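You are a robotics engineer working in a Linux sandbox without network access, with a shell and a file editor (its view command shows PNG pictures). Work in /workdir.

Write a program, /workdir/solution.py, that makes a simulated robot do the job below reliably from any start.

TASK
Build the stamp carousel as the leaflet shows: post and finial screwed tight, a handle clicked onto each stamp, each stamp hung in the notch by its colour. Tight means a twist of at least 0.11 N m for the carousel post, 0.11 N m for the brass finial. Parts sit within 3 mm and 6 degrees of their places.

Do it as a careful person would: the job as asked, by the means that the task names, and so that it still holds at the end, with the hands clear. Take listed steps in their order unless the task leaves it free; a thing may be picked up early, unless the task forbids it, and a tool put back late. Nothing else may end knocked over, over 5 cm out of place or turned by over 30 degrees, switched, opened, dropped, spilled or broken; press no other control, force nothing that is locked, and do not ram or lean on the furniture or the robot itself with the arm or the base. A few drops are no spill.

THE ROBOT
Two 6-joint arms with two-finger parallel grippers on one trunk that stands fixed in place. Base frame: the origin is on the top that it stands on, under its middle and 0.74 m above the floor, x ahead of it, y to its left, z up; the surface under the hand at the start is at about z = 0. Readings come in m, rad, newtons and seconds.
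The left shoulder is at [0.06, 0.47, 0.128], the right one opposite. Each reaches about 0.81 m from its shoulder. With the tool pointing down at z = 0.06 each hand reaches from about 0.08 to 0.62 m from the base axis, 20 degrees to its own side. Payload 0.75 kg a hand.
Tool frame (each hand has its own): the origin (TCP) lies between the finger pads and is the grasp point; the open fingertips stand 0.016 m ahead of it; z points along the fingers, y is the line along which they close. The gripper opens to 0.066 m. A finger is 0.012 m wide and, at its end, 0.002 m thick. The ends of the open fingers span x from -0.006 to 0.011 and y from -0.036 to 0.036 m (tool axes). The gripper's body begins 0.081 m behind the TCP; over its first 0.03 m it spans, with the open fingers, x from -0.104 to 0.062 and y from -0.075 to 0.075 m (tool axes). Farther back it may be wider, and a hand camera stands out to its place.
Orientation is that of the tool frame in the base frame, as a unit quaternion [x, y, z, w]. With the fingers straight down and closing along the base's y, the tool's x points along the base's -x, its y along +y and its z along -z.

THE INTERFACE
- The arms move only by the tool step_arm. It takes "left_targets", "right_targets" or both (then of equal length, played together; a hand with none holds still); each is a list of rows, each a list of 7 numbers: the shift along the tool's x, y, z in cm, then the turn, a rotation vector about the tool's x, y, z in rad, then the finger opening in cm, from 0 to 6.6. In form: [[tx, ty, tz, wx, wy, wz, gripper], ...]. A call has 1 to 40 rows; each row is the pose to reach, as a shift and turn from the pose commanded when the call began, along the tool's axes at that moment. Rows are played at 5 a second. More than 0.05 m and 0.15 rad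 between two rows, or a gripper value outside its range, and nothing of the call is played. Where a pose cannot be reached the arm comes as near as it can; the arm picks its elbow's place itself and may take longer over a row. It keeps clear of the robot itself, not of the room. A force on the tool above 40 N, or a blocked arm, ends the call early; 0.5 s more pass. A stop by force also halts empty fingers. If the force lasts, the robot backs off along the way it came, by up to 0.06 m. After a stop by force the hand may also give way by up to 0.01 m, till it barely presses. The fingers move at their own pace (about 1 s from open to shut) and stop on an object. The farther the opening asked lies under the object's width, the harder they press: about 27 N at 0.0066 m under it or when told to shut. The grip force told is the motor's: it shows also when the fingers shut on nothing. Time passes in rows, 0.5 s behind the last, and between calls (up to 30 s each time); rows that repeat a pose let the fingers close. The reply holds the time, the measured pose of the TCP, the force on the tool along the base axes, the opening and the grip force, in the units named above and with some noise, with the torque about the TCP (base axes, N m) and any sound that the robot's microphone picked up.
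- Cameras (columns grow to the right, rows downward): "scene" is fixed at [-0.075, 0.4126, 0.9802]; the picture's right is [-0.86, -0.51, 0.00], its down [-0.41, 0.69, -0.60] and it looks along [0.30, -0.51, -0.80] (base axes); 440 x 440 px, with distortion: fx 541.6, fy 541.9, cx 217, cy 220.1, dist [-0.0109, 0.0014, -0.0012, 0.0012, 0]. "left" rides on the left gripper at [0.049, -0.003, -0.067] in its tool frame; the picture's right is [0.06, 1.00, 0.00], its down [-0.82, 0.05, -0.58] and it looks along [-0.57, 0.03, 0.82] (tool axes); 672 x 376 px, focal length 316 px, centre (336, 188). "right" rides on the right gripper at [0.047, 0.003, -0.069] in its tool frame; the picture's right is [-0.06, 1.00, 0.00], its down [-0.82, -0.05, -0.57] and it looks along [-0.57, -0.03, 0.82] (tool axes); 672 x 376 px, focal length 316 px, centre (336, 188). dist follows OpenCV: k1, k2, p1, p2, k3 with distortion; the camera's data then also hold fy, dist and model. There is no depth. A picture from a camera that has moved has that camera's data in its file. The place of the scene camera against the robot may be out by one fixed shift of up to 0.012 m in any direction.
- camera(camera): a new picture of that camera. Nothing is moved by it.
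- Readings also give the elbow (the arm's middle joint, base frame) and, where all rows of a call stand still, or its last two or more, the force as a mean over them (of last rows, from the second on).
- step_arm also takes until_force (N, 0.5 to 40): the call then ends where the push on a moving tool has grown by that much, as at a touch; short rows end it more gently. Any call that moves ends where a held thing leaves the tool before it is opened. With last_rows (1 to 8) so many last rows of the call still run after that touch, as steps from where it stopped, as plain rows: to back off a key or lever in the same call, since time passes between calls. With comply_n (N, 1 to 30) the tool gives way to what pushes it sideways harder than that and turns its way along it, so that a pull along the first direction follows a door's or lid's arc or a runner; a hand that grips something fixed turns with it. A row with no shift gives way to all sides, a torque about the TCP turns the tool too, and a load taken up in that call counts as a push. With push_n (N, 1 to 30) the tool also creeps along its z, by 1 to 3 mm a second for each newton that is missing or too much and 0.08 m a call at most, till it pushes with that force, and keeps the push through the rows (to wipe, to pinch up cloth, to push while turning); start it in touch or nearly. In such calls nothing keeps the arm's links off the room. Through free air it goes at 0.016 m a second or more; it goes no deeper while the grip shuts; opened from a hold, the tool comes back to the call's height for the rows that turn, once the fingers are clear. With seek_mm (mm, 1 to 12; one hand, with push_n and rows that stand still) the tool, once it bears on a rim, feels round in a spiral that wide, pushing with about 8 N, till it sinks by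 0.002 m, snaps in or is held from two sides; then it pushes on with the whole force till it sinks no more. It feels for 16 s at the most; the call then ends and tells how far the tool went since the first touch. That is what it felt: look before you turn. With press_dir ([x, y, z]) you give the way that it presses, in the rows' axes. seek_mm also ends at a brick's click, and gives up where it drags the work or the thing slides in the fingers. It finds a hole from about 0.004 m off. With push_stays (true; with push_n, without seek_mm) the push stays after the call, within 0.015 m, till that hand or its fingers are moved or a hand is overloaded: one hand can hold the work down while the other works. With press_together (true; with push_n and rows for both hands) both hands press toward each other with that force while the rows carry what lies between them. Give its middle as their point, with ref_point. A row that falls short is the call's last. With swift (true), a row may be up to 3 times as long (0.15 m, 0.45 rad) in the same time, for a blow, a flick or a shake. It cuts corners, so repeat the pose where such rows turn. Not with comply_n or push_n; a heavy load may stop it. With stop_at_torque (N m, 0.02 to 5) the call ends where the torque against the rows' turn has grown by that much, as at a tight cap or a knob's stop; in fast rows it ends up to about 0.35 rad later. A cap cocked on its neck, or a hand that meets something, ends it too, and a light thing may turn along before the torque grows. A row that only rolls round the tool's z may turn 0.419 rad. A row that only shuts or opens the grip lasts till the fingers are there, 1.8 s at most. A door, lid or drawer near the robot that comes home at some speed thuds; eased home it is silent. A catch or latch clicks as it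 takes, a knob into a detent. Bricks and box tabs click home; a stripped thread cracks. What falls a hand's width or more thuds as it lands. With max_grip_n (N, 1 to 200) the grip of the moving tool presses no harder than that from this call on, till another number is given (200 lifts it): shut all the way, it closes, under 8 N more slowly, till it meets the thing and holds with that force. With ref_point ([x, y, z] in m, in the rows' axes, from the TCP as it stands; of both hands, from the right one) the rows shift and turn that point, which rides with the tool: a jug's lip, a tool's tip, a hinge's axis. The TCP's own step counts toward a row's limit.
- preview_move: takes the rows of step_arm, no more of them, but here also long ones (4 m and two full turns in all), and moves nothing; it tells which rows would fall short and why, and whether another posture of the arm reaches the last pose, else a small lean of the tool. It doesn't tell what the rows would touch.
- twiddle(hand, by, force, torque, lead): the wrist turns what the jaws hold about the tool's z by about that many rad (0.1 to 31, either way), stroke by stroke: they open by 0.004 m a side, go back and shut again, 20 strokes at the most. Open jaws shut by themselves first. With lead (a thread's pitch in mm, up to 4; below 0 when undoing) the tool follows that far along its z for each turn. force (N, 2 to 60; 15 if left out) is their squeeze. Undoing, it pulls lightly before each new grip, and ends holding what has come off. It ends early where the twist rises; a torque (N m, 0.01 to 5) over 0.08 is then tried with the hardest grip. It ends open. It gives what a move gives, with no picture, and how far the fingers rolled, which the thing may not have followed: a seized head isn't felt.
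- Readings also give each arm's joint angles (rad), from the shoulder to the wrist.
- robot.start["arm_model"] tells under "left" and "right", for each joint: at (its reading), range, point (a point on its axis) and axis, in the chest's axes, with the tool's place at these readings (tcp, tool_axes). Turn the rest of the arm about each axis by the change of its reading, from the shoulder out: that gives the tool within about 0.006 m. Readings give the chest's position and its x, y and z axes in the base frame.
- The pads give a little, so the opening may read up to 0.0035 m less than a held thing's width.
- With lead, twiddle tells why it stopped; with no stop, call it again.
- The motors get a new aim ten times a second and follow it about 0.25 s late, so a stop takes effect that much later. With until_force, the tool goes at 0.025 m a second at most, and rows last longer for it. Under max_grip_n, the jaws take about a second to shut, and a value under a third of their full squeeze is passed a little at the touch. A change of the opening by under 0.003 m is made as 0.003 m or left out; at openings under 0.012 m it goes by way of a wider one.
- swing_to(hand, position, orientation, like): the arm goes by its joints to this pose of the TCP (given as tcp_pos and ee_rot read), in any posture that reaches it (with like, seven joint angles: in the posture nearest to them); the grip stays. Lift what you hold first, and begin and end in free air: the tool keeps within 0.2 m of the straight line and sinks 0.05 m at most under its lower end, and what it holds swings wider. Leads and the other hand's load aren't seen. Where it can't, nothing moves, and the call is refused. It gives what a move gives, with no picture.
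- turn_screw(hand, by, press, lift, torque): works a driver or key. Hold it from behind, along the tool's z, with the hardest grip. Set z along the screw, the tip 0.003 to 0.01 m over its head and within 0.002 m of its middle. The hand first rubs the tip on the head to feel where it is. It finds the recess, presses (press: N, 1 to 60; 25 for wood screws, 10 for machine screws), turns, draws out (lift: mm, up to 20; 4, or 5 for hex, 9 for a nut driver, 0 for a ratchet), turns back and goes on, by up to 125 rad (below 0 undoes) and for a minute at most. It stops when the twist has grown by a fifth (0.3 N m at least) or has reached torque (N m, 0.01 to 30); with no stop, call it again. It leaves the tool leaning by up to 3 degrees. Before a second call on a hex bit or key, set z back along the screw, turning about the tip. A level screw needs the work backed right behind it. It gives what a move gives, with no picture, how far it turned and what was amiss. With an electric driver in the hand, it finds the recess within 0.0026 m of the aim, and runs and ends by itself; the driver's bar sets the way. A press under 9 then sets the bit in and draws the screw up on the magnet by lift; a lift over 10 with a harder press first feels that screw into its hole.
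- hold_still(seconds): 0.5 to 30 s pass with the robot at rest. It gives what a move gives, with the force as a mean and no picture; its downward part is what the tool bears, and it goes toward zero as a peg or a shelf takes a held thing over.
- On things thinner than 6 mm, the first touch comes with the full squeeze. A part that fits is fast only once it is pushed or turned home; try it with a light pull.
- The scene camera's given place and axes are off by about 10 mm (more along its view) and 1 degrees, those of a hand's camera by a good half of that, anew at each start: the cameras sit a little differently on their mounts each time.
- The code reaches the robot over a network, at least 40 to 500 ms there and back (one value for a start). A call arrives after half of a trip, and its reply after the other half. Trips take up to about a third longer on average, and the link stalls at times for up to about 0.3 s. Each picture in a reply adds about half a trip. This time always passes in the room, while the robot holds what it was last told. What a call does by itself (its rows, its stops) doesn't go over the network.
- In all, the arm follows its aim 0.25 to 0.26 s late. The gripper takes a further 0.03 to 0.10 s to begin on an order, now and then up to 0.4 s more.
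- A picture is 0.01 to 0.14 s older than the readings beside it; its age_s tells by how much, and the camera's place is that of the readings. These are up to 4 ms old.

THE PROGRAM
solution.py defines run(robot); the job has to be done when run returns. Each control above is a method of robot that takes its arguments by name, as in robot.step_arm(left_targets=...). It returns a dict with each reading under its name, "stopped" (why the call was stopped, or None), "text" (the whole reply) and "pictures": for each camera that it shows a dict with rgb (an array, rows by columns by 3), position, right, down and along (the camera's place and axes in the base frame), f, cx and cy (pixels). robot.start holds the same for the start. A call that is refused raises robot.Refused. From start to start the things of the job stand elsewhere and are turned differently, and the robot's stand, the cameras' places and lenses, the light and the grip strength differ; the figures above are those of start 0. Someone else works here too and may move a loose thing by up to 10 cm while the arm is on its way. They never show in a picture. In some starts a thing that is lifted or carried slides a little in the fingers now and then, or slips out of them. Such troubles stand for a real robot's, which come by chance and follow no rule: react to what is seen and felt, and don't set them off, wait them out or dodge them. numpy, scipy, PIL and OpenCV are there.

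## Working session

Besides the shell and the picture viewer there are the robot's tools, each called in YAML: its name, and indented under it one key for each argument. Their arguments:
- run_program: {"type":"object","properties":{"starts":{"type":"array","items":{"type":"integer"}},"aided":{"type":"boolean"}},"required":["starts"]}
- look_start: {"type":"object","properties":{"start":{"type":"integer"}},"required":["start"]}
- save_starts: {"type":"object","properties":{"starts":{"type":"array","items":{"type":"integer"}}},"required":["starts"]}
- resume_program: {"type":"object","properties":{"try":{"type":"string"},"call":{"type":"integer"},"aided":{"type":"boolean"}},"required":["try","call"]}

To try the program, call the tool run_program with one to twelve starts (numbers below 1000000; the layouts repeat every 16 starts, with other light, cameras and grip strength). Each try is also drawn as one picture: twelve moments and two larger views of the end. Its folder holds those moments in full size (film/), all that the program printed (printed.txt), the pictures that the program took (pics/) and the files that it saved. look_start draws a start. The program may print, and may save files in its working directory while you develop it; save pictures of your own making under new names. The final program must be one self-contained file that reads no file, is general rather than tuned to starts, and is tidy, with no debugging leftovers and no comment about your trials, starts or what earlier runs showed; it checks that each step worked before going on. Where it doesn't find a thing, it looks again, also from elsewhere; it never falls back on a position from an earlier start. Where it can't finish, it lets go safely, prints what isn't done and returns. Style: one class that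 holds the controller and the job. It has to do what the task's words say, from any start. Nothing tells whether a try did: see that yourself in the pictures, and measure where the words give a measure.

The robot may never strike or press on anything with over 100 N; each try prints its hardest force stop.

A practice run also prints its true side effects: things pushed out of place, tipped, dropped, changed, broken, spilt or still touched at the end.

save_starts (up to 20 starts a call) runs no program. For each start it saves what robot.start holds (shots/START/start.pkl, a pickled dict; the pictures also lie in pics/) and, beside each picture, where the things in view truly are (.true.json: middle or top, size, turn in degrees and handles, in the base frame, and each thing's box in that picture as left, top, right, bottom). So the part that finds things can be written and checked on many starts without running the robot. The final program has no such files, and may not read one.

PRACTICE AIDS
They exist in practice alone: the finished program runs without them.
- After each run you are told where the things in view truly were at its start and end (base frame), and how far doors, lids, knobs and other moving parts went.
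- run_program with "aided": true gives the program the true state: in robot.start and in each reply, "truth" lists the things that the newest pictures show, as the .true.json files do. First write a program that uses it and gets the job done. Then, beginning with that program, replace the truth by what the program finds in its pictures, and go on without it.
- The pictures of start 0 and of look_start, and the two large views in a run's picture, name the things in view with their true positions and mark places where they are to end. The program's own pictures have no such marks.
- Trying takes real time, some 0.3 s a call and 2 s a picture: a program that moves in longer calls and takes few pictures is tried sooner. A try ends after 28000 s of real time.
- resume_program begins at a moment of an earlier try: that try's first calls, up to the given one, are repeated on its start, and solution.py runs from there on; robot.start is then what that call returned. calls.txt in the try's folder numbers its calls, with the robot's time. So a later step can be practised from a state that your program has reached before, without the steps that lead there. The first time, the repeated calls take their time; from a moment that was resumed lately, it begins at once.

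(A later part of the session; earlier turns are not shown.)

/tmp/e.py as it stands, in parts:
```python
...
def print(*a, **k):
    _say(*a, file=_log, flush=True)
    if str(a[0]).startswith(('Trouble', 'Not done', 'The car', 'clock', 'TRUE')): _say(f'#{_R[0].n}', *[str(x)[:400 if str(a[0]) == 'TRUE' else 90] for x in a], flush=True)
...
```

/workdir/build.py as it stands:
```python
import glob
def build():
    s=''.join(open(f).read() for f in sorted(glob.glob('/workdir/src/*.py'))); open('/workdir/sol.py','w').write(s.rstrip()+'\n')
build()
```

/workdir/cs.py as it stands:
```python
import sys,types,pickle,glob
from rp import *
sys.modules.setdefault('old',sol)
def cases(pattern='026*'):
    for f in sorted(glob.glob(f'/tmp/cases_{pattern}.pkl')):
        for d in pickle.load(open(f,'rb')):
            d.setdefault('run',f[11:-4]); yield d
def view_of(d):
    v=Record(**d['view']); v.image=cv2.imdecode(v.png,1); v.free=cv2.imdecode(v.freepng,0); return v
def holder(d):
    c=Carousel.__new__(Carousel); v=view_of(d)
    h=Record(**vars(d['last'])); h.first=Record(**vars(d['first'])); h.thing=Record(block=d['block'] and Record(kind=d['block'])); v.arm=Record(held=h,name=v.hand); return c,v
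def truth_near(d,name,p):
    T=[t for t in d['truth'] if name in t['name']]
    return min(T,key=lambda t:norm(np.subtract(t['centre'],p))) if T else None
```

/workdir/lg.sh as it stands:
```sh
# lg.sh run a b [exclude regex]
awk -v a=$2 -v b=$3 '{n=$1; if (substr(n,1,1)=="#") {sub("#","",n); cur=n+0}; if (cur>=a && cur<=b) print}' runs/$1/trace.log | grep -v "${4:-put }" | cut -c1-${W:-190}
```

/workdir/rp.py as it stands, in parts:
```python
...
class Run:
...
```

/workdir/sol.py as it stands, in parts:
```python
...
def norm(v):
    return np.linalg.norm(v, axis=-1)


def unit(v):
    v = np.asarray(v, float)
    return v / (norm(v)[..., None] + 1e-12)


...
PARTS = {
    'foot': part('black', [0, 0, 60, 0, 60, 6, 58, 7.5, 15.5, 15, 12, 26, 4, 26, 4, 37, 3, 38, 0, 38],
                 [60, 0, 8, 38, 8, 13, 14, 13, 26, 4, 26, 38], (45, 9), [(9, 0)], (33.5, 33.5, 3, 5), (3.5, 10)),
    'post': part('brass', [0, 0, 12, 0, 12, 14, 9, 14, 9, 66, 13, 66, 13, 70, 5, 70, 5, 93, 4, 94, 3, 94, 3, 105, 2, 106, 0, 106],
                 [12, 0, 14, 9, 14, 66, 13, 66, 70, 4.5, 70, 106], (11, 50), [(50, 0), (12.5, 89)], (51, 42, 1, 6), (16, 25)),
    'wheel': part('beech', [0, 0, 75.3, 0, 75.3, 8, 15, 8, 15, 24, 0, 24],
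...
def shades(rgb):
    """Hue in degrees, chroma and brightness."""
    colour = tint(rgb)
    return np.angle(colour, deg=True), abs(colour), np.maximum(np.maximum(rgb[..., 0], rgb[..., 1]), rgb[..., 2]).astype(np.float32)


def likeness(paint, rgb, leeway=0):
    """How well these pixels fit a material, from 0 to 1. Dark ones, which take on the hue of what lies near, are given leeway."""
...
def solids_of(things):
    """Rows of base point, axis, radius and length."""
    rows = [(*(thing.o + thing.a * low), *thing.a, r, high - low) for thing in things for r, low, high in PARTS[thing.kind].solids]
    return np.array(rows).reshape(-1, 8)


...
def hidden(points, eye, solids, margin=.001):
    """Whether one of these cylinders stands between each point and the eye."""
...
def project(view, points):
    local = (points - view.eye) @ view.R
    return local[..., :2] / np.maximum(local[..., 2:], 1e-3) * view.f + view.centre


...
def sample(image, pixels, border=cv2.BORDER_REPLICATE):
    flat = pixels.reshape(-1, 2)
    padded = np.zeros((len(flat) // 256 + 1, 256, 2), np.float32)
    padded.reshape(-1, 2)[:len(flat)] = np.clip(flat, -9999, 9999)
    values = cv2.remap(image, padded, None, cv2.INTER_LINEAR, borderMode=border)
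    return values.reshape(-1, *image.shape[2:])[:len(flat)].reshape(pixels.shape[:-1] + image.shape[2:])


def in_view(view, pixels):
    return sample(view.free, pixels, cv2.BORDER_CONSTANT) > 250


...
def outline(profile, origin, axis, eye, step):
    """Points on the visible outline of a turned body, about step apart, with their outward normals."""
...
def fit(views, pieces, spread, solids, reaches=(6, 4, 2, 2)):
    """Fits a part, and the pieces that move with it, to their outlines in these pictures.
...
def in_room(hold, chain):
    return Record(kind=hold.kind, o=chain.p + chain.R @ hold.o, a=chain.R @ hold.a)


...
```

View /workdir/v/m.png

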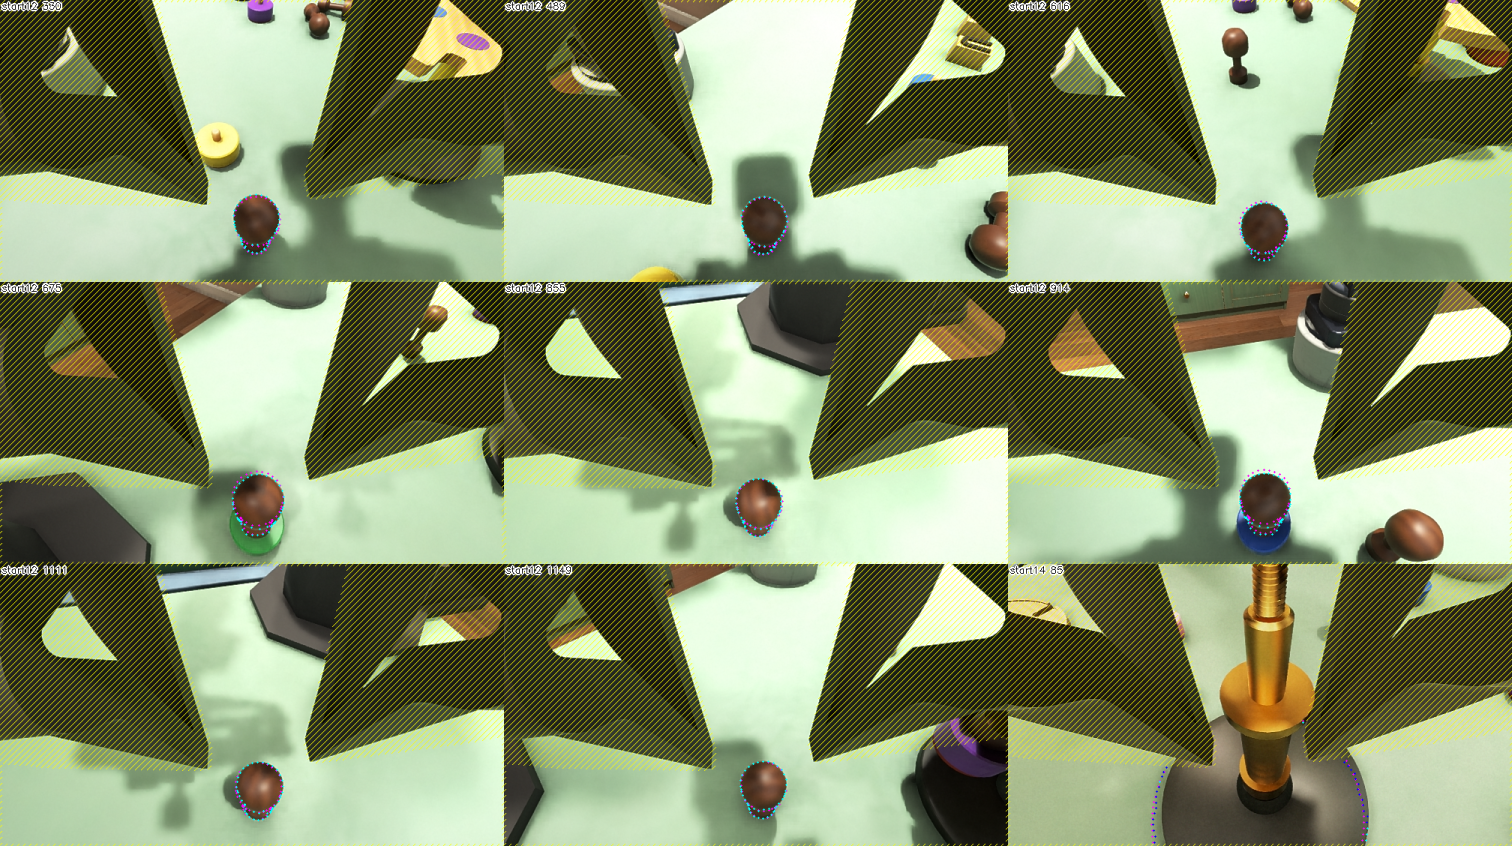

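```bash
cd /workdir; export OMP_NUM_THREADS=1 OPENBLAS_NUM_THREADS=1; cat > f3.py <<'E'
from cs import *
import collections
st=collections.defaultdict(list)
for d in cases('02[67]*'):
    if d['what']=='spot' and d['thing'].kind not in('wheel',):
        v=view_of(d); S=np.r_[solids_of(d['things']),solids_of(in_room(h,v.chain) for h in d['held'])]; th=d['result'] or d['thing']
        if th.kind=='handle': S=solids_of([t for t in d['things'] if norm(t.o-th.o)>.03])
        r=fit([v],[th],[.003,.003,.001]+[.05]*3,S,(8,5,3,2))
        if not r: continue
        P,N=outline(PARTS[th.kind].profile,r.o,r.a,v.eye,.002); u=project(v,P); n=unit((N@v.R)[:,:2]); sh=in_view(v,u)&~hidden(P,v.eye,S)
        rgb=sample(v.image,u[sh]-n[sh]*2.5); h,c,val=shades(rgb)
        st[th.kind,d['run'],v.hand].append((np.percentile(h,[15,50,85]),np.percentile(c,[15,50,85]),np.percentile(val,[15,50,85]),likeness(PARTS[th.kind].paint,rgb).mean(),r.score,r.sharp.mean()))
np.set_printoptions(precision=2)
for k in sorted(st):
    L=st[k]; print(k,len(L),'hue',np.median([l[0] for l in L],0).round(),'chr',np.median([l[1] for l in L],0),'val',np.median([l[2] for l in L],0).round(),'like %.2f/%.2f score %.2f/%.2f'%(np.median([l[3] for l in L]),min(l[3] for l in L),np.median([l[4] for l in L]),min(l[4] for l in L)))
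E
ls /tmp/cases*; python3 f3.py
```

```text
/tmp/cases_026_start0.pkl
/tmp/cases_026_start1.pkl
/tmp/cases_026_start2.pkl
/tmp/cases_026_start4.pkl
/tmp/cases_027_start0.pkl
/tmp/cases_027_start1.pkl
/tmp/cases_027_start12.pkl
/tmp/cases_027_start14.pkl
/tmp/cases_027_start15.pkl
/tmp/cases_holds.pkl
('blue', '026_start1', 'left') 2 hue [-143. -141. -138.] chr [0.5  0.62 0.77] val [ 68. 141. 200.] like 0.99/0.98 score 0.95/0.93
('blue', '026_start4', 'right') 3 hue [-153. -146. -140.] chr [0.49 0.69 0.9 ] val [ 95. 117. 179.] like 0.99/0.99 score 0.97/0.96
('blue', '027_start0', 'right') 6 hue [-157. -148. -141.] chr [0.47 0.78 0.93] val [124. 172. 215.] like 0.97/0.95 score 0.98/0.95
('blue', '027_start1', 'left') 1 hue [-142. -140. -136.] chr [0.57 0.68 0.77] val [ 54.  63. 174.] like 0.93/0.93 score 0.96/0.96
('blue', '027_start1', 'right') 3 hue [-153. -144. -142.] chr [0.53 0.73 0.89] val [ 71.  94. 156.] like 0.99/0.99 score 0.98/0.95
('blue', '027_start12', 'right') 5 hue [-156. -147. -144.] chr [0.48 0.81 0.95] val [ 83. 100. 119.] like 0.98/0.19 score 0.98/0.94
('blue', '027_start14', 'right') 4 hue [-156. -145. -143.] chr [0.45 0.75 0.85] val [114. 147. 162.] like 0.97/0.93 score 0.98/0.94
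('finial', '026_start0', 'right') 1 hue [51. 52. 55.] chr [0.67 0.82 0.92] val [104. 128. 141.] like 0.86/0.86 score 1.00/1.00
('finial', '026_start1', 'right') 1 hue [54. 56. 61.] chr [0.67 0.8  0.9 ] val [106. 118. 124.] like 0.78/0.78 score 0.99/0.99
('finial', '026_start2', 'right') 1 hue [49. 51. 52.] chr [0.69 0.87 0.97] val [104. 138. 145.] like 0.90/0.90 score 0.99/0.99
('finial', '026_start4', 'right') 1 hue [52. 54. 57.] chr [0.71 0.77 0.93] val [ 80.  92. 104.] like 0.87/0.87 score 1.00/1.00
('finial', '027_start0', 'right') 1 hue [50. 53. 54.] chr [0.67 0.8  0.93] val [115. 130. 142.] like 0.87/0.87 score 1.00/1.00
('finial', '027_start1', 'right') 1 hue [52. 55. 59.] chr [0.7  0.82 0.94] val [ 95. 110. 118.] like 0.83/0.83 score 0.98/0.98
('finial', '027_start12', 'right') 2 hue [55. 56. 57.] chr [0.74 0.85 0.91] val [ 92. 126. 154.] like 0.92/0.84 score 0.99/0.98
('finial', '027_start14', 'right') 2 hue [49. 53. 54.] chr [0.82 0.96 1.03] val [ 63. 108. 130.] like 0.93/0.91 score 0.97/0.97
('finial', '027_start15', 'right') 6 hue [46. 53. 54.] chr [0.8  0.9  0.98] val [ 47. 121. 132.] like 0.96/0.96 score 0.98/0.98
('foot', '026_start0', 'right') 9 hue [37. 60. 73.] chr [0.11 0.14 0.22] val [60. 72. 99.] like 0.93/0.88 score 1.00/0.98
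('foot', '026_start1', 'right') 7 hue [50. 60. 72.] chr [0.13 0.17 0.22] val [47. 61. 76.] like 0.97/0.94 score 1.00/1.00
('foot', '026_start2', 'right') 9 hue [39. 45. 51.] chr [0.17 0.23 0.26] val [58. 64. 89.] like 1.00/1.00 score 1.00/1.00
('foot', '026_start4', 'right') 7 hue [50. 60. 72.] chr [0.14 0.18 0.23] val [38. 53. 68.] like 0.97/0.96 score 1.00/1.00
('foot', '027_start0', 'right') 9 hue [43. 60. 73.] chr [0.11 0.14 0.22] val [54. 70. 81.] like 0.94/0.90 score 1.00/1.00
('foot', '027_start1', 'right') 8 hue [50. 61. 70.] chr [0.13 0.17 0.21] val [46. 61. 78.] like 0.97/0.96 score 1.00/1.00
('foot', '027_start12', 'right') 15 hue [56. 64. 71.] chr [0.15 0.17 0.2 ] val [62. 70. 79.] like 0.97/0.87 score 1.00/1.00
('foot', '027_start14', 'right') 10 hue [44. 50. 56.] chr [0.22 0.27 0.3 ] val [ 73.  91. 114.] like 0.99/0.96 score 1.00/1.00
('foot', '027_start15', 'right') 10 hue [40. 51. 60.] chr [0.19 0.23 0.3 ] val [42. 67. 82.] like 0.98/0.92 score 1.00/0.93
('green', '026_start0', 'right') 26 hue [120. 125. 127.] chr [0.49 0.59 0.74] val [ 90. 126. 183.] like 1.00/0.95 score 1.00/0.96
('green', '026_start1', 'right') 2 hue [117. 121. 125.] chr [0.52 0.65 0.77] val [ 50.  73. 125.] like 0.94/0.88 score 0.96/0.93
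('green', '026_start2', 'right') 1 hue [50. 51. 55.] chr [0.51 1.36 1.64] val [ 89. 174. 200.] like 0.00/0.00 score 0.14/0.14
('green', '026_start4', 'right') 67 hue [115. 120. 123.] chr [0.52 0.67 0.78] val [50. 58. 76.] like 0.97/0.79 score 0.96/0.51
('green', '027_start0', 'right') 4 hue [119. 124. 126.] chr [0.54 0.63 0.76] val [ 87. 107. 147.] like 1.00/1.00 score 0.98/0.97
('green', '027_start1', 'right') 4 hue [118. 122. 125.] chr [0.53 0.69 0.78] val [66. 78. 98.] like 1.00/0.98 score 0.99/0.88
('green', '027_start12', 'right') 3 hue [116. 122. 125.] chr [0.43 0.58 0.82] val [112. 142. 213.] like 0.96/0.95 score 0.93/0.93
('green', '027_start14', 'left') 1 hue [112. 119. 121.] chr [0.47 0.68 0.76] val [129. 140. 182.] like 0.99/0.99 score 1.00/1.00
('green', '027_start14', 'right') 5 hue [109. 114. 116.] chr [0.59 0.72 0.79] val [122. 130. 148.] like 1.00/0.99 score 0.98/0.97
('green', '027_start15', 'right') 1 hue [109. 114. 119.] chr [0.33 0.5  0.76] val [ 94. 112. 249.] like 0.86/0.86 score 0.98/0.98
('handle', '026_start0', 'left') 1 hue [25. 28. 30.] chr [0.67 0.81 0.92] val [ 69.  89. 121.] like 0.95/0.95 score 0.98/0.98
('handle', '026_start0', 'right') 44 hue [25. 29. 36.] chr [0.46 0.62 0.77] val [ 58.  79. 104.] like 0.68/0.21 score 0.96/0.16
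('handle', '026_start1', 'left') 3 hue [26. 29. 33.] chr [0.61 0.71 0.77] val [ 70.  91. 121.] like 0.75/0.47 score 0.91/0.88
('handle', '026_start1', 'right') 26 hue [28. 32. 39.] chr [0.42 0.58 0.72] val [55. 70. 96.] like 0.48/0.24 score 0.80/0.61
('handle', '026_start2', 'right') 37 hue [22. 29. 33.] chr [0.46 0.6  0.75] val [ 65.  80. 106.] like 0.62/0.26 score 0.91/0.25
('handle', '026_start4', 'left') 2 hue [27. 31. 38.] chr [0.57 0.67 0.78] val [ 53.  74. 101.] like 0.57/0.56 score 0.86/0.83
('handle', '026_start4', 'right') 33 hue [27. 31. 38.] chr [0.45 0.58 0.73] val [49. 62. 78.] like 0.49/0.05 score 0.82/0.13
('handle', '027_start0', 'left') 2 hue [25. 29. 38.] chr [0.48 0.68 0.82] val [44. 74. 98.] like 0.76/0.57 score 0.97/0.96
('handle', '027_start0', 'right') 27 hue [25. 30. 35.] chr [0.47 0.6  0.74] val [ 70.  86. 111.] like 0.64/0.22 score 0.96/0.67
('handle', '027_start1', 'left') 2 hue [25. 29. 32.] chr [0.61 0.69 0.78] val [ 62.  84. 118.] like 0.78/0.77 score 0.97/0.96
('handle', '027_start1', 'right') 27 hue [27. 33. 41.] chr [0.39 0.49 0.61] val [49. 61. 73.] like 0.32/0.17 score 0.71/0.52
('handle', '027_start12', 'left') 3 hue [29. 33. 36.] chr [0.43 0.7  0.84] val [42. 72. 92.] like 0.40/0.40 score 0.69/0.64
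('handle', '027_start12', 'right') 33 hue [30. 35. 43.] chr [0.43 0.57 0.69] val [ 62.  82. 110.] like 0.24/0.02 score 0.56/0.38
('handle', '027_start14', 'left') 2 hue [29. 32. 35.] chr [0.55 0.72 0.85] val [ 87. 112. 148.] like 0.51/0.37 score 0.74/0.68
('handle', '027_start14', 'right') 28 hue [29. 33. 37.] chr [0.54 0.63 0.77] val [ 84.  97. 113.] like 0.38/0.25 score 0.74/0.58
('pink', '026_start0', 'right') 7 hue [-15. -13.   2.] chr [0.38 0.47 0.55] val [165. 222. 234.] like 1.00/0.82 score 0.99/0.94
('pink', '026_start2', 'left') 2 hue [-11.  -6.   9.] chr [0.35 0.52 0.66] val [105. 158. 198.] like 0.95/0.92 score 0.99/0.98
('pink', '026_start2', 'right') 66 hue [-70.  -7.   3.] chr [0.47 0.55 0.62] val [ 77. 134. 178.] like 0.75/0.20 score 0.83/0.31
('pink', '026_start4', 'right') 3 hue [-14.  -9.  -5.] chr [0.09 0.47 0.57] val [118. 151. 222.] like 0.98/0.95 score 0.98/0.97
('pink', '027_start0', 'left') 1 hue [-26. -13.   0.] chr [0.18 0.34 0.56] val [168. 214. 247.] like 0.99/0.99 score 0.99/0.99
('pink', '027_start1', 'right') 5 hue [-10.  -7.   7.] chr [0.41 0.52 0.59] val [ 94. 128. 177.] like 1.00/1.00 score 0.98/0.97
('pink', '027_start12', 'left') 1 hue [-27. -12.   6.] chr [0.17 0.31 0.51] val [102. 159. 218.] like 0.94/0.94 score 1.00/1.00
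('pink', '027_start12', 'right') 5 hue [-19. -17. -12.] chr [0.1  0.13 0.32] val [229. 244. 250.] like 1.00/0.94 score 0.96/0.87
('pink', '027_start14', 'right') 5 hue [-6. -3. 12.] chr [0.25 0.3  0.43] val [211. 237. 242.] like 0.99/0.98 score 1.00/0.96
('post', '026_start0', 'right') 1 hue [43. 48. 94.] chr [0.01 0.54 1.35] val [154. 231. 255.] like 0.47/0.47 score 0.78/0.78
('post', '026_start1', 'right') 1 hue [42. 46. 60.] chr [0.02 1.   1.34] val [128. 190. 255.] like 0.62/0.62 score 0.81/0.81
('post', '026_start2', 'right') 1 hue [40. 42. 45.] chr [1.09 1.24 1.59] val [ 73. 119. 179.] like 1.00/1.00 score 0.85/0.85
('post', '026_start4', 'right') 1 hue [43. 47. 57.] chr [0.04 0.6  1.4 ] val [110. 192. 217.] like 0.49/0.49 score 0.81/0.81
('post', '027_start0', 'right') 2 hue [42. 49. 87.] chr [0.42 0.75 1.29] val [152. 229. 249.] like 0.73/0.46 score 0.83/0.78
('post', '027_start1', 'right') 2 hue [44. 48. 55.] chr [0.51 0.83 1.28] val [135. 212. 236.] like 0.75/0.50 score 0.82/0.79
('post', '027_start12', 'right') 2 hue [44. 47. 54.] chr [0.54 1.11 1.3 ] val [113. 194. 243.] like 0.84/0.68 score 0.79/0.73
('post', '027_start14', 'right') 3 hue [42. 45. 54.] chr [0.17 1.2  1.42] val [144. 176. 249.] like 0.75/0.64 score 0.82/0.78
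('post', '027_start15', 'right') 3 hue [41. 45. 52.] chr [0.16 1.09 1.32] val [136. 181. 254.] like 0.69/0.62 score 0.68/0.65
('purple', '026_start0', 'left') 2 hue [-79. -28.  16.] chr [0.42 0.66 0.79] val [ 76. 103. 153.] like 0.73/0.45 score 0.54/0.16
('purple', '026_start0', 'right') 7 hue [-87. -76. -73.] chr [0.28 0.68 0.8 ] val [ 96. 182. 203.] like 0.93/0.58 score 0.97/0.56
('purple', '026_start2', 'right') 10 hue [-72. -71. -69.] chr [0.55 0.66 0.77] val [ 98. 158. 174.] like 1.00/0.98 score 0.96/0.93
('purple', '027_start0', 'left') 1 hue [-77. -76. -74.] chr [0.66 0.71 0.79] val [123. 164. 203.] like 1.00/1.00 score 0.93/0.93
('purple', '027_start0', 'right') 15 hue [-81. -77. -74.] chr [0.47 0.57 0.67] val [175. 216. 240.] like 1.00/0.90 score 0.86/0.75
('purple', '027_start1', 'right') 3 hue [-82. -77. -73.] chr [0.24 0.56 0.65] val [67. 80. 96.] like 0.92/0.91 score 0.92/0.85
('purple', '027_start12', 'right') 4 hue [-77. -75. -74.] chr [0.6  0.67 0.75] val [178. 200. 212.] like 1.00/0.98 score 0.94/0.92
('purple', '027_start14', 'right') 5 hue [-69. -67. -62.] chr [0.21 0.55 0.66] val [105. 126. 144.] like 0.86/0.82 score 0.98/0.85
('red', '026_start0', 'right') 5 hue [ 3.  6. 13.] chr [0.82 0.95 1.25] val [145. 169. 187.] like 0.97/0.96 score 1.00/0.99
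('red', '026_start1', 'right') 5 hue [ 6.  8. 21.] chr [0.53 0.99 1.38] val [ 79. 118. 154.] like 0.72/0.70 score 0.98/0.97
('red', '026_start2', 'left') 2 hue [ 5.  7. 17.] chr [0.82 1.11 1.27] val [ 68. 103. 140.] like 0.79/0.78 score 0.99/0.99
('red', '026_start2', 'right') 3 hue [ 5.  6. 20.] chr [0.59 1.15 1.3 ] val [134. 198. 229.] like 0.77/0.73 score 0.96/0.86
('red', '026_start4', 'right') 5 hue [ 5.  7. 19.] chr [0.7  1.08 1.24] val [123. 182. 193.] like 0.73/0.71 score 1.00/1.00
('red', '027_start0', 'right') 5 hue [ 4.  5. 14.] chr [0.68 0.94 1.17] val [101. 163. 201.] like 0.96/0.93 score 1.00/0.99
('red', '027_start1', 'right') 4 hue [ 6.  8. 22.] chr [0.53 0.9  1.32] val [ 82. 122. 189.] like 0.71/0.70 score 0.98/0.93
('red', '027_start12', 'right') 5 hue [ 7.  9. 19.] chr [0.58 0.89 1.21] val [ 78. 119. 231.] like 0.78/0.76 score 0.92/0.88
('red', '027_start14', 'left') 1 hue [ 8. 10. 27.] chr [0.56 1.1  1.23] val [126. 182. 200.] like 0.74/0.74 score 0.97/0.97
('red', '027_start14', 'right') 3 hue [ 8. 10. 19.] chr [0.86 1.23 1.35] val [147. 185. 214.] like 0.73/0.72 score 0.95/0.94
('yellow', '026_start0', 'right') 2 hue [57. 59. 60.] chr [0.42 0.54 0.8 ] val [252. 253. 255.] like 0.63/0.27 score 0.95/0.89
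('yellow', '026_start2', 'right') 4 hue [49. 50. 51.] chr [1.01 1.31 1.44] val [135. 178. 209.] like 0.64/0.59 score 0.99/0.98
('yellow', '026_start4', 'left') 2 hue [53. 53. 54.] chr [1.1  1.33 1.66] val [157. 164. 175.] like 0.75/0.50 score 0.93/0.88
('yellow', '026_start4', 'right') 93 hue [52. 53. 54.] chr [0.97 1.24 1.45] val [139. 174. 188.] like 0.96/0.64 score 1.00/0.97
('yellow', '027_start0', 'right') 5 hue [53. 56. 58.] chr [0.72 0.96 1.19] val [198. 226. 237.] like 1.00/0.99 score 1.00/1.00
('yellow', '027_start1', 'right') 3 hue [51. 57. 58.] chr [0.76 1.03 1.25] val [154. 186. 245.] like 0.93/0.90 score 0.92/0.91
('yellow', '027_start12', 'right') 3 hue [55. 57. 58.] chr [0.7  0.8  1.43] val [186. 204. 246.] like 1.00/1.00 score 0.97/0.97
('yellow', '027_start14', 'right') 4 hue [53. 54. 56.] chr [0.98 1.25 1.47] val [163. 219. 230.] like 0.99/0.99 score 1.00/1.00
```

```bash
cd /workdir; bash lg.sh 027_start12 427 436; bash lg.sh 027_start12 469 478; echo; bash lg.sh 027_start0 760 892 'put \|roll' | head -90
```

```text
      #427 t625 spot  wheel[ 337.8 -133.9   96. ] -> wheel[ 337.1 -133.5   96. ]s0.87/4.5
    #427 t625 check_notches  -> yaw -30.2 red:1[-1.9  1.4 -0. ]s0.90/0.8 TRUE red r57 t-1 z-47 tilt1
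#427 t625 add_stamp yellow[ 161.4 -119.8   -0.1]
  #427 t625 make_stamp yellow[ 161.4 -119.8   -0.1]
    #427 t625 relocate [handle[ 482.2  111.4   10.3],handle[ 323.4   75.2   10.1]a[-13.6 -98.9   5.3],handle[ 342.    89.     9.9]a[ 75.5 -65.2   7. ],handle[431.3  -7.9  19.4]a[ 77.5  62.8 
      #427 t625 pick L handle[ 482.2  111.4   10.3] lean0 skew0 price0.0 c0.0 open40
        #430 t635 spot  handle[ 482.5  110.9   10.4] -> handle[ 482.8  110.2   10.1]s0.68/1.0
        #432 t638 settle L [ 485.1  108.4   94.4]  1.5 2 -> [ 0.1 -0.7  2.4]
        #434 t641 settle L [ 485.1  108.4   63.1]  1.5 2 12.0 -> [ 1.2 -1.1  4.6]
Trouble: the fingers do not get down round the handle
#434 t641 free_hands 
#436 t643 review 
  #469 t695 check_seat [,,,,,,,,,,,,,,,] handle[ 388.8 -163.7   66.8] [ 59.    0.   66.8]
    #469 t695 forget handle[ 388.8 -163.7   66.8]
#469 t695 add_stamp yellow[ 161.6 -119.8   -0. ]
  #469 t695 make_stamp yellow[ 161.6 -119.8   -0. ]
    #469 t695 relocate [handle[ 482.5  111.    10.5],handle[ 323.7   75.2   10.1]a[-13.7 -98.9   5.4],handle[ 342.4   89.     9.8]a[ 75.4 -65.2   7.2],handle[431.6  -8.   19.4]a[ 77.4  62.9 
      #469 t695 pick L handle[ 482.5  111.    10.5] lean0 skew0 price0.0 c-0.2 open40
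        #472 t710 spot  handle[ 482.5  110.8   10.5] -> handle[ 482.3  110.6   10.1]s0.64/1.0
        #474 t713 settle L [ 479.6  111.6   94.5]  1.5 2 -> [-1.   0.1 -5.3]
        #475 t715 settle L [ 479.6  111.6   63.2]  1.5 2 12.0 -> [ 0.2 -0.8 -0.2]
        #476 t716 forget handle[   -0.    -0. -1000.]
      #477 t718 set_down L True

  #767 t1031 check_seat [,,,,,,,,,,,,,,,] handle[ 311.3 -216.4   66.8] [ 59.    0.   66.8]
    #767 t1031 forget handle[ 311.3 -216.4   66.8]
  #767 t1031 check_seat [,,,,,,,,,,,,,,,] handle[ 324.9 -159.    66.8] [ 29.5  51.1  66.8]
    #767 t1031 forget handle[ 324.9 -159.    66.8]
#767 t1031 add_stamp green[ 431.3 -229.1    0.2]
  #767 t1031 hang handle[ 431.3 -229.1   19.9]
    #767 t1031 pick R handle[ 431.3 -229.1   19.9] lean0 skew0.0 price0.0 c-0.1 open40
      #769 t1042 spot  handle[ 431.2 -229.2   19.9] -> handle[ 431.2 -229.7   19.7]s0.99/1.7
      #770 t1044 settle R [ 431.9 -232.4  103.9]  1.5 2 -> [-0.6 -0.2 -0.4]
      #771 t1045 settle R [ 431.9 -232.4   72.6]  1.5 2 12.0 -> [ 0.1  0.5 -0.9]
      #772 t1046 forget handle[   -0.    -0. -1000.]
      #774 t1047 measure_hold  -> handle[ 431.9 -228.8   44. ] in hand [ 2.6  0.   8.7] w23.2 
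    #775 t1052 slide_in handle[   -0.    -0. -1000.]
      #776 t1052 measure_hold  -> handle[288.5 -76.6  76. ] in hand [ 2.8  0.   8.6] w23.2 
      #776 t1052 spot  wheel[ 268.4 -176.    96. ] -> wheel[ 267.8 -176.9   95.8]s1.00/4.0
      #778 t1054 measure_hold  -> handle[288.7 -89.1  76.2] in hand [ 2.8  0.1  8.5] w23.2 
      #778 t1054 spot  wheel[ 268.4 -176.    96. ] -> wheel[ 267.7 -177.3   95.8]s1.00/3.3
      #780 t1055 measure_hold  -> handle[287.4 -93.9  75.6] in hand [ 2.8  0.1  8.5] w23.2 
      #780 t1055 spot  wheel[ 268.4 -176.    96. ] -> wheel[ 267.7 -177.    95.8]s0.98/3.2
      #782 t1057 measure_hold  -> handle[ 284.  -108.6   75.8] in hand [ 2.9  0.1  8.3] w23.2 
      #782 t1057 spot  wheel[ 268.4 -176.    96. ] -> wheel[ 268.  -176.8   95.9]s0.99/2.3
      #784 t1058 measure_hold  -> handle[ 281.1 -120.    76.1] in hand [ 3.1  0.   8.1] w23.2 
      #784 t1058 spot  wheel[ 268.4 -176.    96. ] -> wheel[ 268.1 -176.6   96.1]s0.74/1.3
    #787 t1062 lower R 116.0 -> 1.0
      #788 t1063 press R 0 -> [ 281.2 -122.8  116.9] F[0.3, 0.2, 3.6]
    #790 t1066 release R 40.0 -> handle[ 281.7 -119.7   65.8]
      #791 t1066 spot  wheel[ 268.4 -176.    96. ] -> wheel[ 267.7 -177.2   96. ]s0.92/4.3
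    #791 t1066 check_notches  -> yaw -42.6 red:1[-1.1  1.3  0. ]s1.00/0.3 gre:1[ 0.2 -3.  -0. ]s0.94/0.8 yel:1 TRUE red r57 t1 z-47 tilt1; yel r57 t1 z-48 tilt1; gre r57 t1 z-47 tilt1
#791 t1066 add_stamp blue[203.3  78.   -0.1]
  #791 t1066 make_stamp blue[203.3  78.   -0.1]
    #791 t1066 relocate [handle[ 369.4   25.4   11.2]a[-31.2 -95.    3.5],handle[ 447.4 -115.5   10.3]a[-99.7  -3.6   6.6],handle[ 534.8   50.6    9.6]a[ 56.1  82.4   7.4]]
      #791 t1066 pick R handle[ 369.4   25.4   11.2]a[-31.2 -95.    3.5] lean52 skew0 price1.2 c5.4 open33
        #793 t1077 spot  handle[ 369.4   25.4   11.2]a[-31.2 -95.    3.7] -> handle[ 369.7   25.8   10.6]a[-31.5 -94.8   4.7]s0.95/1.0
        #794 t1078 settle R [367.4 -24.   52.4]  1.5 2 -> [-0.1 -0.2 -1.4]
        #795 t1080 settle R [358.2 -20.9  24. ]  1.5 2 12.0 -> [ 1.3 -0.4 -0.3]
        #796 t1081 forget handle[   -0.    -0. -1000.]a[-31.2 -95.    3.7]
      #797 t1082 set_down R True
        #799 t1087 measure_hold  -> handle[ 385.3 -304.2   19.3] in hand [  2.5   0.1  11.5] w23.5 
        #801 t1090 settle R [ 392.  -297.1   51.3]  1.5 2 12.0 -> [-0.  -0.4  0.1]
        #803 t1092 lower R 46.3 -> 2.6
          #804 t1093 press R 0 -> [ 391.6 -297.8   49.1] F[2.1, 1.5, -0.6]
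        #806 t1096 release R 40.0 -> handle[ 384.8 -305.8    0.7]
    #807 t1096 pick R handle[ 384.5 -306.    -0. ] lean0 skew0.0 price0.0 c0.0 open40
      #809 t1099 spot  handle[ 384.8 -305.7    0.1] -> handle[ 385.2 -305.6    0.4]s0.98/1.0
      #810 t1100 settle R [ 387.4 -303.6   84.1]  1.5 2 -> [-0.2 -0.9  1. ]
      #811 t1102 settle R [ 387.4 -303.6   52.8]  1.5 2 12.0 -> [-1.3 -0.2  0.2]
      #812 t1103 forget handle[   -0.    -0. -1000.]
    #813 t1105 insert blue[203.3  77.9  -0.2]
      #815 t1109 measure_hold  -> handle[ 199.2   79.4   48.4] in hand [ 1.5  0.   9.5] w23.2 
      #815 t1109 spot  blue[203.3  77.9  -0.2] -> blue[203.2  77.2  -0.6]s1.00/0.8
Trouble: the right arm cannot reach along a line
#815 t1109 free_hands 
  #817 t1111 set_down R True
    #819 t1117 measure_hold  -> handle[ 431.  -230.6   19.7] in hand [ 2.   0.1  9.1] w23.2 
    #821 t1120 settle R [ 428.7 -228.5   55.3]  1.5 2 12.0 -> [ 0.4 -1.1 -1.5]
    #823 t1122 lower R 50.3 -> 2.4
      #824 t1123 press R 0 -> [ 429.5 -229.    52.7] F[2.1, 1.2, 3.0]
    #826 t1126 release R 40.0 -> handle[ 431.1 -230.4    0.4]
#827 t1126 review 
  #861 t1177 check_seat [,,,,,,,,,,,,,,,] handle[ 311.6 -216.1   66.8] [ 59.    0.   66.8]
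    #861 t1177 forget handle[ 311.6 -216.1   66.8]
  #861 t1177 check_seat [,,,,,,,,,,,,,,,] handle[ 281.5 -118.5   66.8] [-29.5  51.1  66.8]
    #861 t1177 forget handle[ 281.5 -118.5   66.8]
  #861 t1177 check_seat [,,,,,,,,,,,,,,,] handle[ 324.7 -158.6   66.8] [ 29.5  51.1  66.8]
    #861 t1177 forget handle[ 324.7 -158.6   66.8]
#861 t1177 add_stamp blue[203.4  78.   -0.2]
  #861 t1177 make_stamp blue[203.4  78.   -0.2]
    #861 t1177 pick R handle[ 431.  -230.5    0.1] lean0 skew0.0 price0.0 c-0.4 open40
      #863 t1182 spot  handle[ 430.9 -230.5    0.1] -> handle[ 430.9 -230.6    0.1]s0.99/1.0
      #865 t1185 settle R [ 429.  -228.1   84.1]  1.5 2 -> [-0.8  0.5 -0.2]
      #866 t1186 settle R [ 429.  -228.1   52.8]  1.5 2 12.0 -> [-0.1 -1.2  0.3]
      #867 t1188 forget handle[   -0.    -0. -1000.]
    #868 t1189 insert blue[203.4  78.   -0.2]
      #870 t1193 measure_hold  -> handle[ 202.8   77.7   48.4] in hand [ 1.7 -0.1  8.8] w23.2 
      #870 t1193 spot  blue[203.4  78.   -0.2] -> blue[203.4  77.8  -0.7]s0.97/0.8
      #872 t1194 measure_hold  -> handle[ 207.2   79.8   39.8]a[-6.6 -4.8 99.7] in hand [ 1.6 -0.1  8.7] w23.2 
      #872 t1194 spot  blue[203.4  78.   -0.2] -> blue[203.7  78.4  -0.9]s0.96/0.8
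      #874 t1196 measure_hold  -> handle[ 202.8   77.1   33.2]a[  6.5   4.5  99.7] in hand [ 1.8  0.1  8.7] w23.2 
      #874 t1196 spot  blue[203.4  78.   -0.2] -> blue[203.4  78.2  -0.6]s0.99/0.8
      #876 t1197 measure_hold  -> handle[ 205.6   79.3   32.1]a[-6.  -4.  99.7] in hand [ 1.5 -0.1  8.6] w23.2 
      #876 t1197 spot  blue[203.4  78.   -0.2] -> blue[205.   76.6  -0.6]s0.95/0.8
      #878 t1198 measure_hold  -> handle[ 202.8   74.7   29.1]a[  7.3   4.   99.6] in hand [ 1.6  0.1  8.6] w23.2 
      #878 t1198 spot  blue[203.4  78.   -0.2] -> blue[205.   76.6  -0.6]s0.99/0.7
      #882 t1203 lower R 71.5 -> 0.4
      #883 t1203 measure_hold  -> handle[ 209.7   76.5   20. ]a[-6.6 -3.2 99.7] in hand [ 1.2 -0.   8.8] w23.2 
      #884 t1204 press R 0 -> [ 207.8   75.5   72.1] F[-0.2, -5.4, -1.1]
    #886 t1207 release R 40.0 -> handle[ 209.7   76.5   20. ]a[-6.6 -3.2 99.7]
  #886 t1207 click handle[ 209.7   76.5   19.7]
    #888 t1212 spot  handle[ 206.    75.    19.7] -> handle[ 206.1   75.1   19.7]s0.83/1.0
Trouble: the right arm cannot reach along a line
```

```bash
cd /workdir; bash lg.sh 027_start0 1130 1190 'put \|roll' | head -70; cat p1.py pp.sh
```

```text
        #1131 t1525 settle L [ 558.6   87.1   23. ]  1.5 2 12.0 -> [-0.8  0.1 -1.5]
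        #1132 t1527 forget handle[   -0.    -0. -1000.]a[ 56.1  82.4   7.5]
      #1133 t1528 set_down L False
        #1135 t1536 measure_hold  -> handle[129.1 -69.8  11.3]a[ 61.2  47.6  63.2] in hand [ 6.  -0.3  1.5] w23.0 
        #1135 t1536 let_go L
          #1183 t1590 lower L 20.0 -> 3.9
            #1184 t1591 press L 0 -> [ 302.7  401.4   23.8] F[0.7, -1.4, 5.0]
          #1186 t1595 release L 50.0 -> handle[310.1 384.8 -14.1]a[-30.9  43.7  84.5]
Trouble: the handle could not be set down as planned
#1186 t1595 free_hands 
#1188 t1597 review 
import build,sys,time,dev,pickle
from sol import *
np.set_printoptions(precision=2,suppress=True,linewidth=200)
def surveyed(st):
    L=dev.load(f'runs/024_start{st}/log.pkl')
    class R: start=L[0][2]
    c=Carousel(R); V=[]; T={}
    for n,k,r in L:
        if n=='step_arm': c.read(r)
        if n=='camera':
            R.camera=lambda camera:r; V.append(c.snap(getattr(c,k['camera'])))
            for t in r['truth']: T[t['name'],tuple(t['centre'])]=t
    return c,V,list(T.values())
def kind(t): return t['name'].replace(' stamp block','').split()[-1]
def compare(c,T):
    out=[];M=[]
    for t in T:
        k=kind(t)
        if k not in PARTS or 'letter' in t['name']: continue
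        h=.0145 if k in COLOURS else PARTS[k].profile[-1,1]/2
        E=[(x.o+x.a*h-t['centre'],x) for x in c.things if x.kind==k]
        if not E: out.append(k+' MISSING'); continue
        e,x=min(E,key=lambda e:norm(e[0])); M.append((e,np.array(t['centre']),x))
    G=[m for m in M if norm(m[0])<.02]; A=lambda p:np.array([[1,0,-p[1],p[0]],[0,1,p[0],p[1]]])
    g=np.linalg.lstsq(np.concatenate([A(m[1]) for m in G]),np.concatenate([m[0][:2] for m in G]),rcond=None)[0]
    for e,p,x in M:
        d=norm(e[:2]-A(p)@g)*1e3
        if d>1.3 or abs(e[2])>.0015: out.append(f"{x.kind[:3]} {d:.1f} z{e[2]*1e3:+.1f}")
    print('  ',g*1e3,' '.join(out))
if __name__=='__main__':
  for st in map(int,sys.argv[1:]):
    c,V,T=surveyed(st); t0=time.time(); c.map_room(V)
    print(st,round(time.time()-t0,1),[(round(float(b.centre[1]-b.half[1]),3),round(float(b.centre[1]+b.half[1]),3)) for b in c.leaflets],len(c.missing()),end=''); compare(c,T)
    pickle.dump(({k:v for k,v in vars(c).items() if k!='robot'},T),open(f'/tmp/s{st}.pkl','wb'))
export OMP_NUM_THREADS=1 OPENBLAS_NUM_THREADS=1; python3 build.py; (python3 $1 0 1 2 3 4 5 > /tmp/a.txt 2>&1 & sleep .5; python3 $1 6 7 8 9 10 11 > /tmp/b.txt 2>&1; wait); cat /tmp/a.txt /tmp/b.txt
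```

```bash
cd /workdir; W=330 bash lg.sh 027_start15 195 322 'put \|roll' | head -60; bash lg.sh 027_start0 1120 1134; cat > f4.py <<'E'
from rp import *
np.set_printoptions(precision=3)
R=Run('027_start0')
for i in range(868,890):
    n,k,r=R.L[i]
    if n=='step_arm': print(i,np.array(r['right_joint angles']),np.array(k['right_targets'][-1]),len(k['right_targets']),r['right_contact_force'])
R=Run('027_start15')
for i in list(range(238,245))+list(range(277,281)):
    n,k,r=R.L[i]
    if n=='step_arm': print(i,np.array(r['right_joint angles']),r['right_tcp_pos'],len(k.get('right_targets',[])))
E
python3 f4.py
```

```text
    #196 t267 measure_hold  -> wheel[ 189.4 -199.2  123.1] in hand [ 3.2  0.1  9.8] w28.3 
    #198 t269 lower R 111.8 -> 33.7
    #199 t269 measure_hold  -> wheel[ 189.2 -199.1  118.7] in hand [ 3.2  0.1  9.8] w28.3 
    #201 t271 measure_hold  -> wheel[ 190.  -199.2  123.5] in hand [ 3.2  0.1  9.8] w28.3 
    #203 t272 measure_hold  -> wheel[ 190.2 -198.8  126.5] in hand [ 3.2  0.1  9.8] w28.3 
    #205 t273 measure_hold  -> wheel[ 190.8 -199.6  122.6] in hand [ 3.2  0.1  9.8] w28.3 
    #207 t276 lower R 111.8 -> 33.8
    #208 t276 measure_hold  -> wheel[ 189.4 -199.4  118.8] in hand [ 3.2  0.1  9.7] w28.3 
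    #210 t277 measure_hold  -> wheel[ 190.6 -199.9  124.5] in hand [ 3.2  0.1  9.7] w28.3 
    #212 t278 measure_hold  -> wheel[ 188.2 -198.   126. ] in hand [ 3.2  0.1  9.7] w28.3 
    #214 t280 measure_hold  -> wheel[ 188.4 -197.3  123.4] in hand [ 3.2  0.1  9.7] w28.3 
    #216 t281 measure_hold  -> wheel[ 188.3 -197.4  121.7] in hand [ 3.2  0.1  9.7] w28.3 
    #218 t283 lower R 111.7 -> 35.1
    #219 t283 measure_hold  -> wheel[ 188.6 -197.3  120.2] in hand [ 3.2  0.1  9.7] w28.3 
    #221 t285 measure_hold  -> wheel[ 188.  -197.3  123.8] in hand [ 3.2  0.1  9.7] w28.3 
    #223 t286 measure_hold  -> wheel[ 188.2 -200.7  127. ] in hand [ 3.2  0.1  9.6] w28.3 
    #225 t287 measure_hold  -> wheel[ 187.9 -201.4  122.8] in hand [ 3.2  0.1  9.7] w28.3 
    #234 t297 lower R 111.7 -> 11.1
    #235 t297 measure_hold  -> wheel[ 188.6 -199.7   96.2] in hand [ 3.2  0.1  9.5] w28.3 
    #236 t298 press R 0 -> [ 185.8 -198.4  122.8] F[-0.3, 0.4, 0.0]
  #238 t301 release R 50.0 -> wheel[ 188.6 -199.7   96.2]
  #239 t301 spot  wheel[ 189.2 -200.    96. ] -> wheel[ 188.5 -200.    95.6]s0.92/5.9
#239 t301 screw_on finial[ 131.  -367.9    0. ]
  #239 t301 relocate [finial[ 131.  -367.9    0. ]]
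    #239 t301 pick R finial[ 131.  -367.9    0. ] lean40 skew0 price0.0 c8.6 open32
      #241 t308 spot  finial[ 130.9 -367.7    0. ] -> finial[ 130.8 -367.7   -0.2]s0.98/1.0
      #242 TEXT right hand out of reach, approached as far as the arm can: row 2 (row 2: the arm would meet the robot's body; short by 0.008 m and 0.0 rad)
Trouble: the right arm was stopped: out of reach
#242 t310 free_hands 
#244 t312 review 
#276 t355 screw_on finial[ 130.8 -367.6   -0. ]
  #276 t355 relocate [finial[ 130.8 -367.6   -0. ]]
    #276 t355 pick R finial[ 130.8 -367.6   -0. ] lean40 skew0 price0.0 c8.7 open32
      #278 t364 spot  finial[ 130.7 -367.5   -0. ] -> finial[ 130.5 -367.5   -0.2]s0.99/1.0
      #279 TEXT right hand out of reach, approached as far as the arm can: row 1 (row 1: the arm would meet the robot's body; short by 0.009 m and 0.0 rad)
Trouble: the right arm was stopped: out of reach
#279 t365 free_hands 
#281 t367 review 
#315 t418 screw_on finial[ 130.8 -367.6   -0. ]
  #315 t418 relocate [finial[ 130.8 -367.6   -0. ]]
    #315 t418 pick R finial[ 130.8 -367.6   -0. ] lean40 skew0 price0.0 c8.7 open32
      #317 t425 spot  finial[ 130.8 -367.6   -0. ] -> finial[ 130.7 -367.7   -0.3]s0.97/1.0
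      #318 TEXT right hand out of reach, approached as far as the arm can: row 1 (row 1: the arm would meet the robot's body; short by 0.007 m and 0.0 rad)
Trouble: the right arm was stopped: out of reach
#318 t426 free_hands 
#320 t428 review 
        #1120 t1509 settle L [203.6 -22.4  24.2]  1.5 2 12.0 -> [ 0.1  1.9 -0.1]
        #1121 t1510 lower L 19.2 -> 0.9
          #1122 t1511 press L 0 -> [203.4 -21.5  20.2] F[-0.7, 1.1, -0.3]
        #1124 t1514 release L 50.0 -> pink[205.1 -19.3  -1.1]
    #1125 t1514 relocate [handle[ 534.7   50.5    9.5]a[ 55.9  82.6   7.6]]
      #1125 t1514 pick L handle[ 534.7   50.5    9.5]a[ 55.9  82.6   7.6] lean66 skew0.35 price1.4 c3.0 open44
        #1127 t1520 spot  handle[ 534.7   50.4    9.6]a[ 56.1  82.4   7.5] -> handle[ 534.3   50.4   11.1]a[ 57.4  81.8   4.8]s0.96/1.0
        #1129 t1523 settle L [ 555.3   88.1   54.9]  1.5 2 -> [-1.8 -1.7  0.4]
        #1131 t1525 settle L [ 558.6   87.1   23. ]  1.5 2 12.0 -> [-0.8  0.1 -1.5]
        #1132 t1527 forget handle[   -0.    -0. -1000.]a[ 56.1  82.4   7.5]
      #1133 t1528 set_down L False
868 [ 0.583  0.361  0.     1.587 -0.003  1.208 -1.6  ] [ 0.032 -0.292 -4.066  0.035  0.001  0.001  0.   ] 4 [0.8, 0.6, -2.7]
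869 [ 1.321  0.873  0.     0.616 -0.005  1.667  0.766] [-38.079   1.152  -2.978  -0.018  -0.02    1.631   0.   ] 18 [3.1, 13.4, 0.6]
871 [1.316 0.853 0.    0.682 0.    1.609 0.763] [-0.149 -0.144  0.931 -0.01  -0.001 -0.001  0.   ] 2 [0.1, 1.1, -2.1]
873 [1.297 0.986 0.    0.452 0.051 1.773 0.754] [-0.018 -0.008  2.175  0.023  0.101  0.001  0.   ] 2 [-2.5, -8.0, -0.9]
875 [1.319 0.864 0.    0.688 0.    1.604 0.77 ] [ 0.432  0.074 -1.392 -0.018 -0.099  0.001  0.   ] 2 [3.1, 12.1, 0.3]
877 [1.295 0.955 0.    0.527 0.051 1.731 0.752] [-0.164 -0.381  1.692  0.023  0.1    0.003  0.   ] 2 [-2.3, -10.1, -1.4]
879 [ 1.316  0.857  0.     0.7   -0.009  1.599  0.766] [ 0.304  0.154 -1.756 -0.015 -0.106 -0.     0.   ] 2 [2.6, 12.7, 0.2]
880 [ 1.316  0.857  0.     0.71  -0.009  1.585  0.766] [ 0.022 -0.015  0.413  0.001  0.001 -0.     0.   ] 2 [3.1, 12.1, 0.3]
881 [ 1.318  0.855  0.     0.723 -0.009  1.574  0.766] [-0.001  0.005  0.278 -0.    -0.    -0.     0.   ] 2 [2.9, 11.8, 1.5]
882 [ 1.316  0.855  0.     0.745 -0.012  1.557  0.77 ] [-0.061 -0.367  2.319  0.026  0.026  0.005  0.   ] 2 [1.1, 3.1, 5.9]
884 [ 1.316  0.855  0.     0.744 -0.012  1.559  0.77 ] [-0.007  0.118 -0.974 -0.014 -0.016 -0.002  0.   ] 1 [-0.2, -5.4, -1.1]
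885 [ 1.316  0.855  0.     0.745 -0.012  1.559  0.77 ] [0. 0. 0. 0. 0. 0. 4.] 1 [0.1, -0.9, 0.1]
886 [ 1.316  0.855  0.     0.641 -0.012  1.665  0.768] [ 0.014 -0.059 -2.853  0.011  0.011  0.001  4.   ] 4 [-2.6, -8.6, -1.5]
887 [ 1.316  0.885  0.     0.56  -0.003  1.71  -1.808] [ 0.006  0.245 -0.844 -0.006 -0.016 -2.586  4.   ] 21 [1.7, 6.4, 1.5]
889 [ 1.316  0.885  0.     0.56  -0.003  1.71  -1.815] [0. 0. 0. 0. 0. 0. 0.] 1 [-1.1, 0.6, -1.1]
238 [ 1.121 -0.178  0.     2.002  0.028  1.312 -1.555] [0.1843, -0.2, 0.159] 4
240 [ 0.712 -0.019  0.     2.351  0.154  1.517  0.08 ] [0.1486, -0.3533, 0.072] 25
242 [ 0.724 -0.017  0.     2.391  0.159  1.475  0.079] [0.1405, -0.3571, 0.063] 3
243 [ 0.724 -0.014  0.     2.391  0.159  1.471  0.079] [0.1403, -0.3568, 0.0621] 1
244 [ 0.726 -0.115  0.     2.344  0.162  1.623  0.099] [0.1385, -0.3574, 0.0999] 3
277 [ 0.714 -0.026  0.     2.358  0.15   1.513  0.075] [0.1476, -0.3546, 0.0718] 25
279 [ 0.717 -0.017  0.     2.391  0.152  1.471  0.075] [0.1424, -0.3586, 0.0623] 2
280 [ 0.721 -0.016  0.     2.393  0.157  1.471  0.075] [0.141, -0.3577, 0.0621] 1
```

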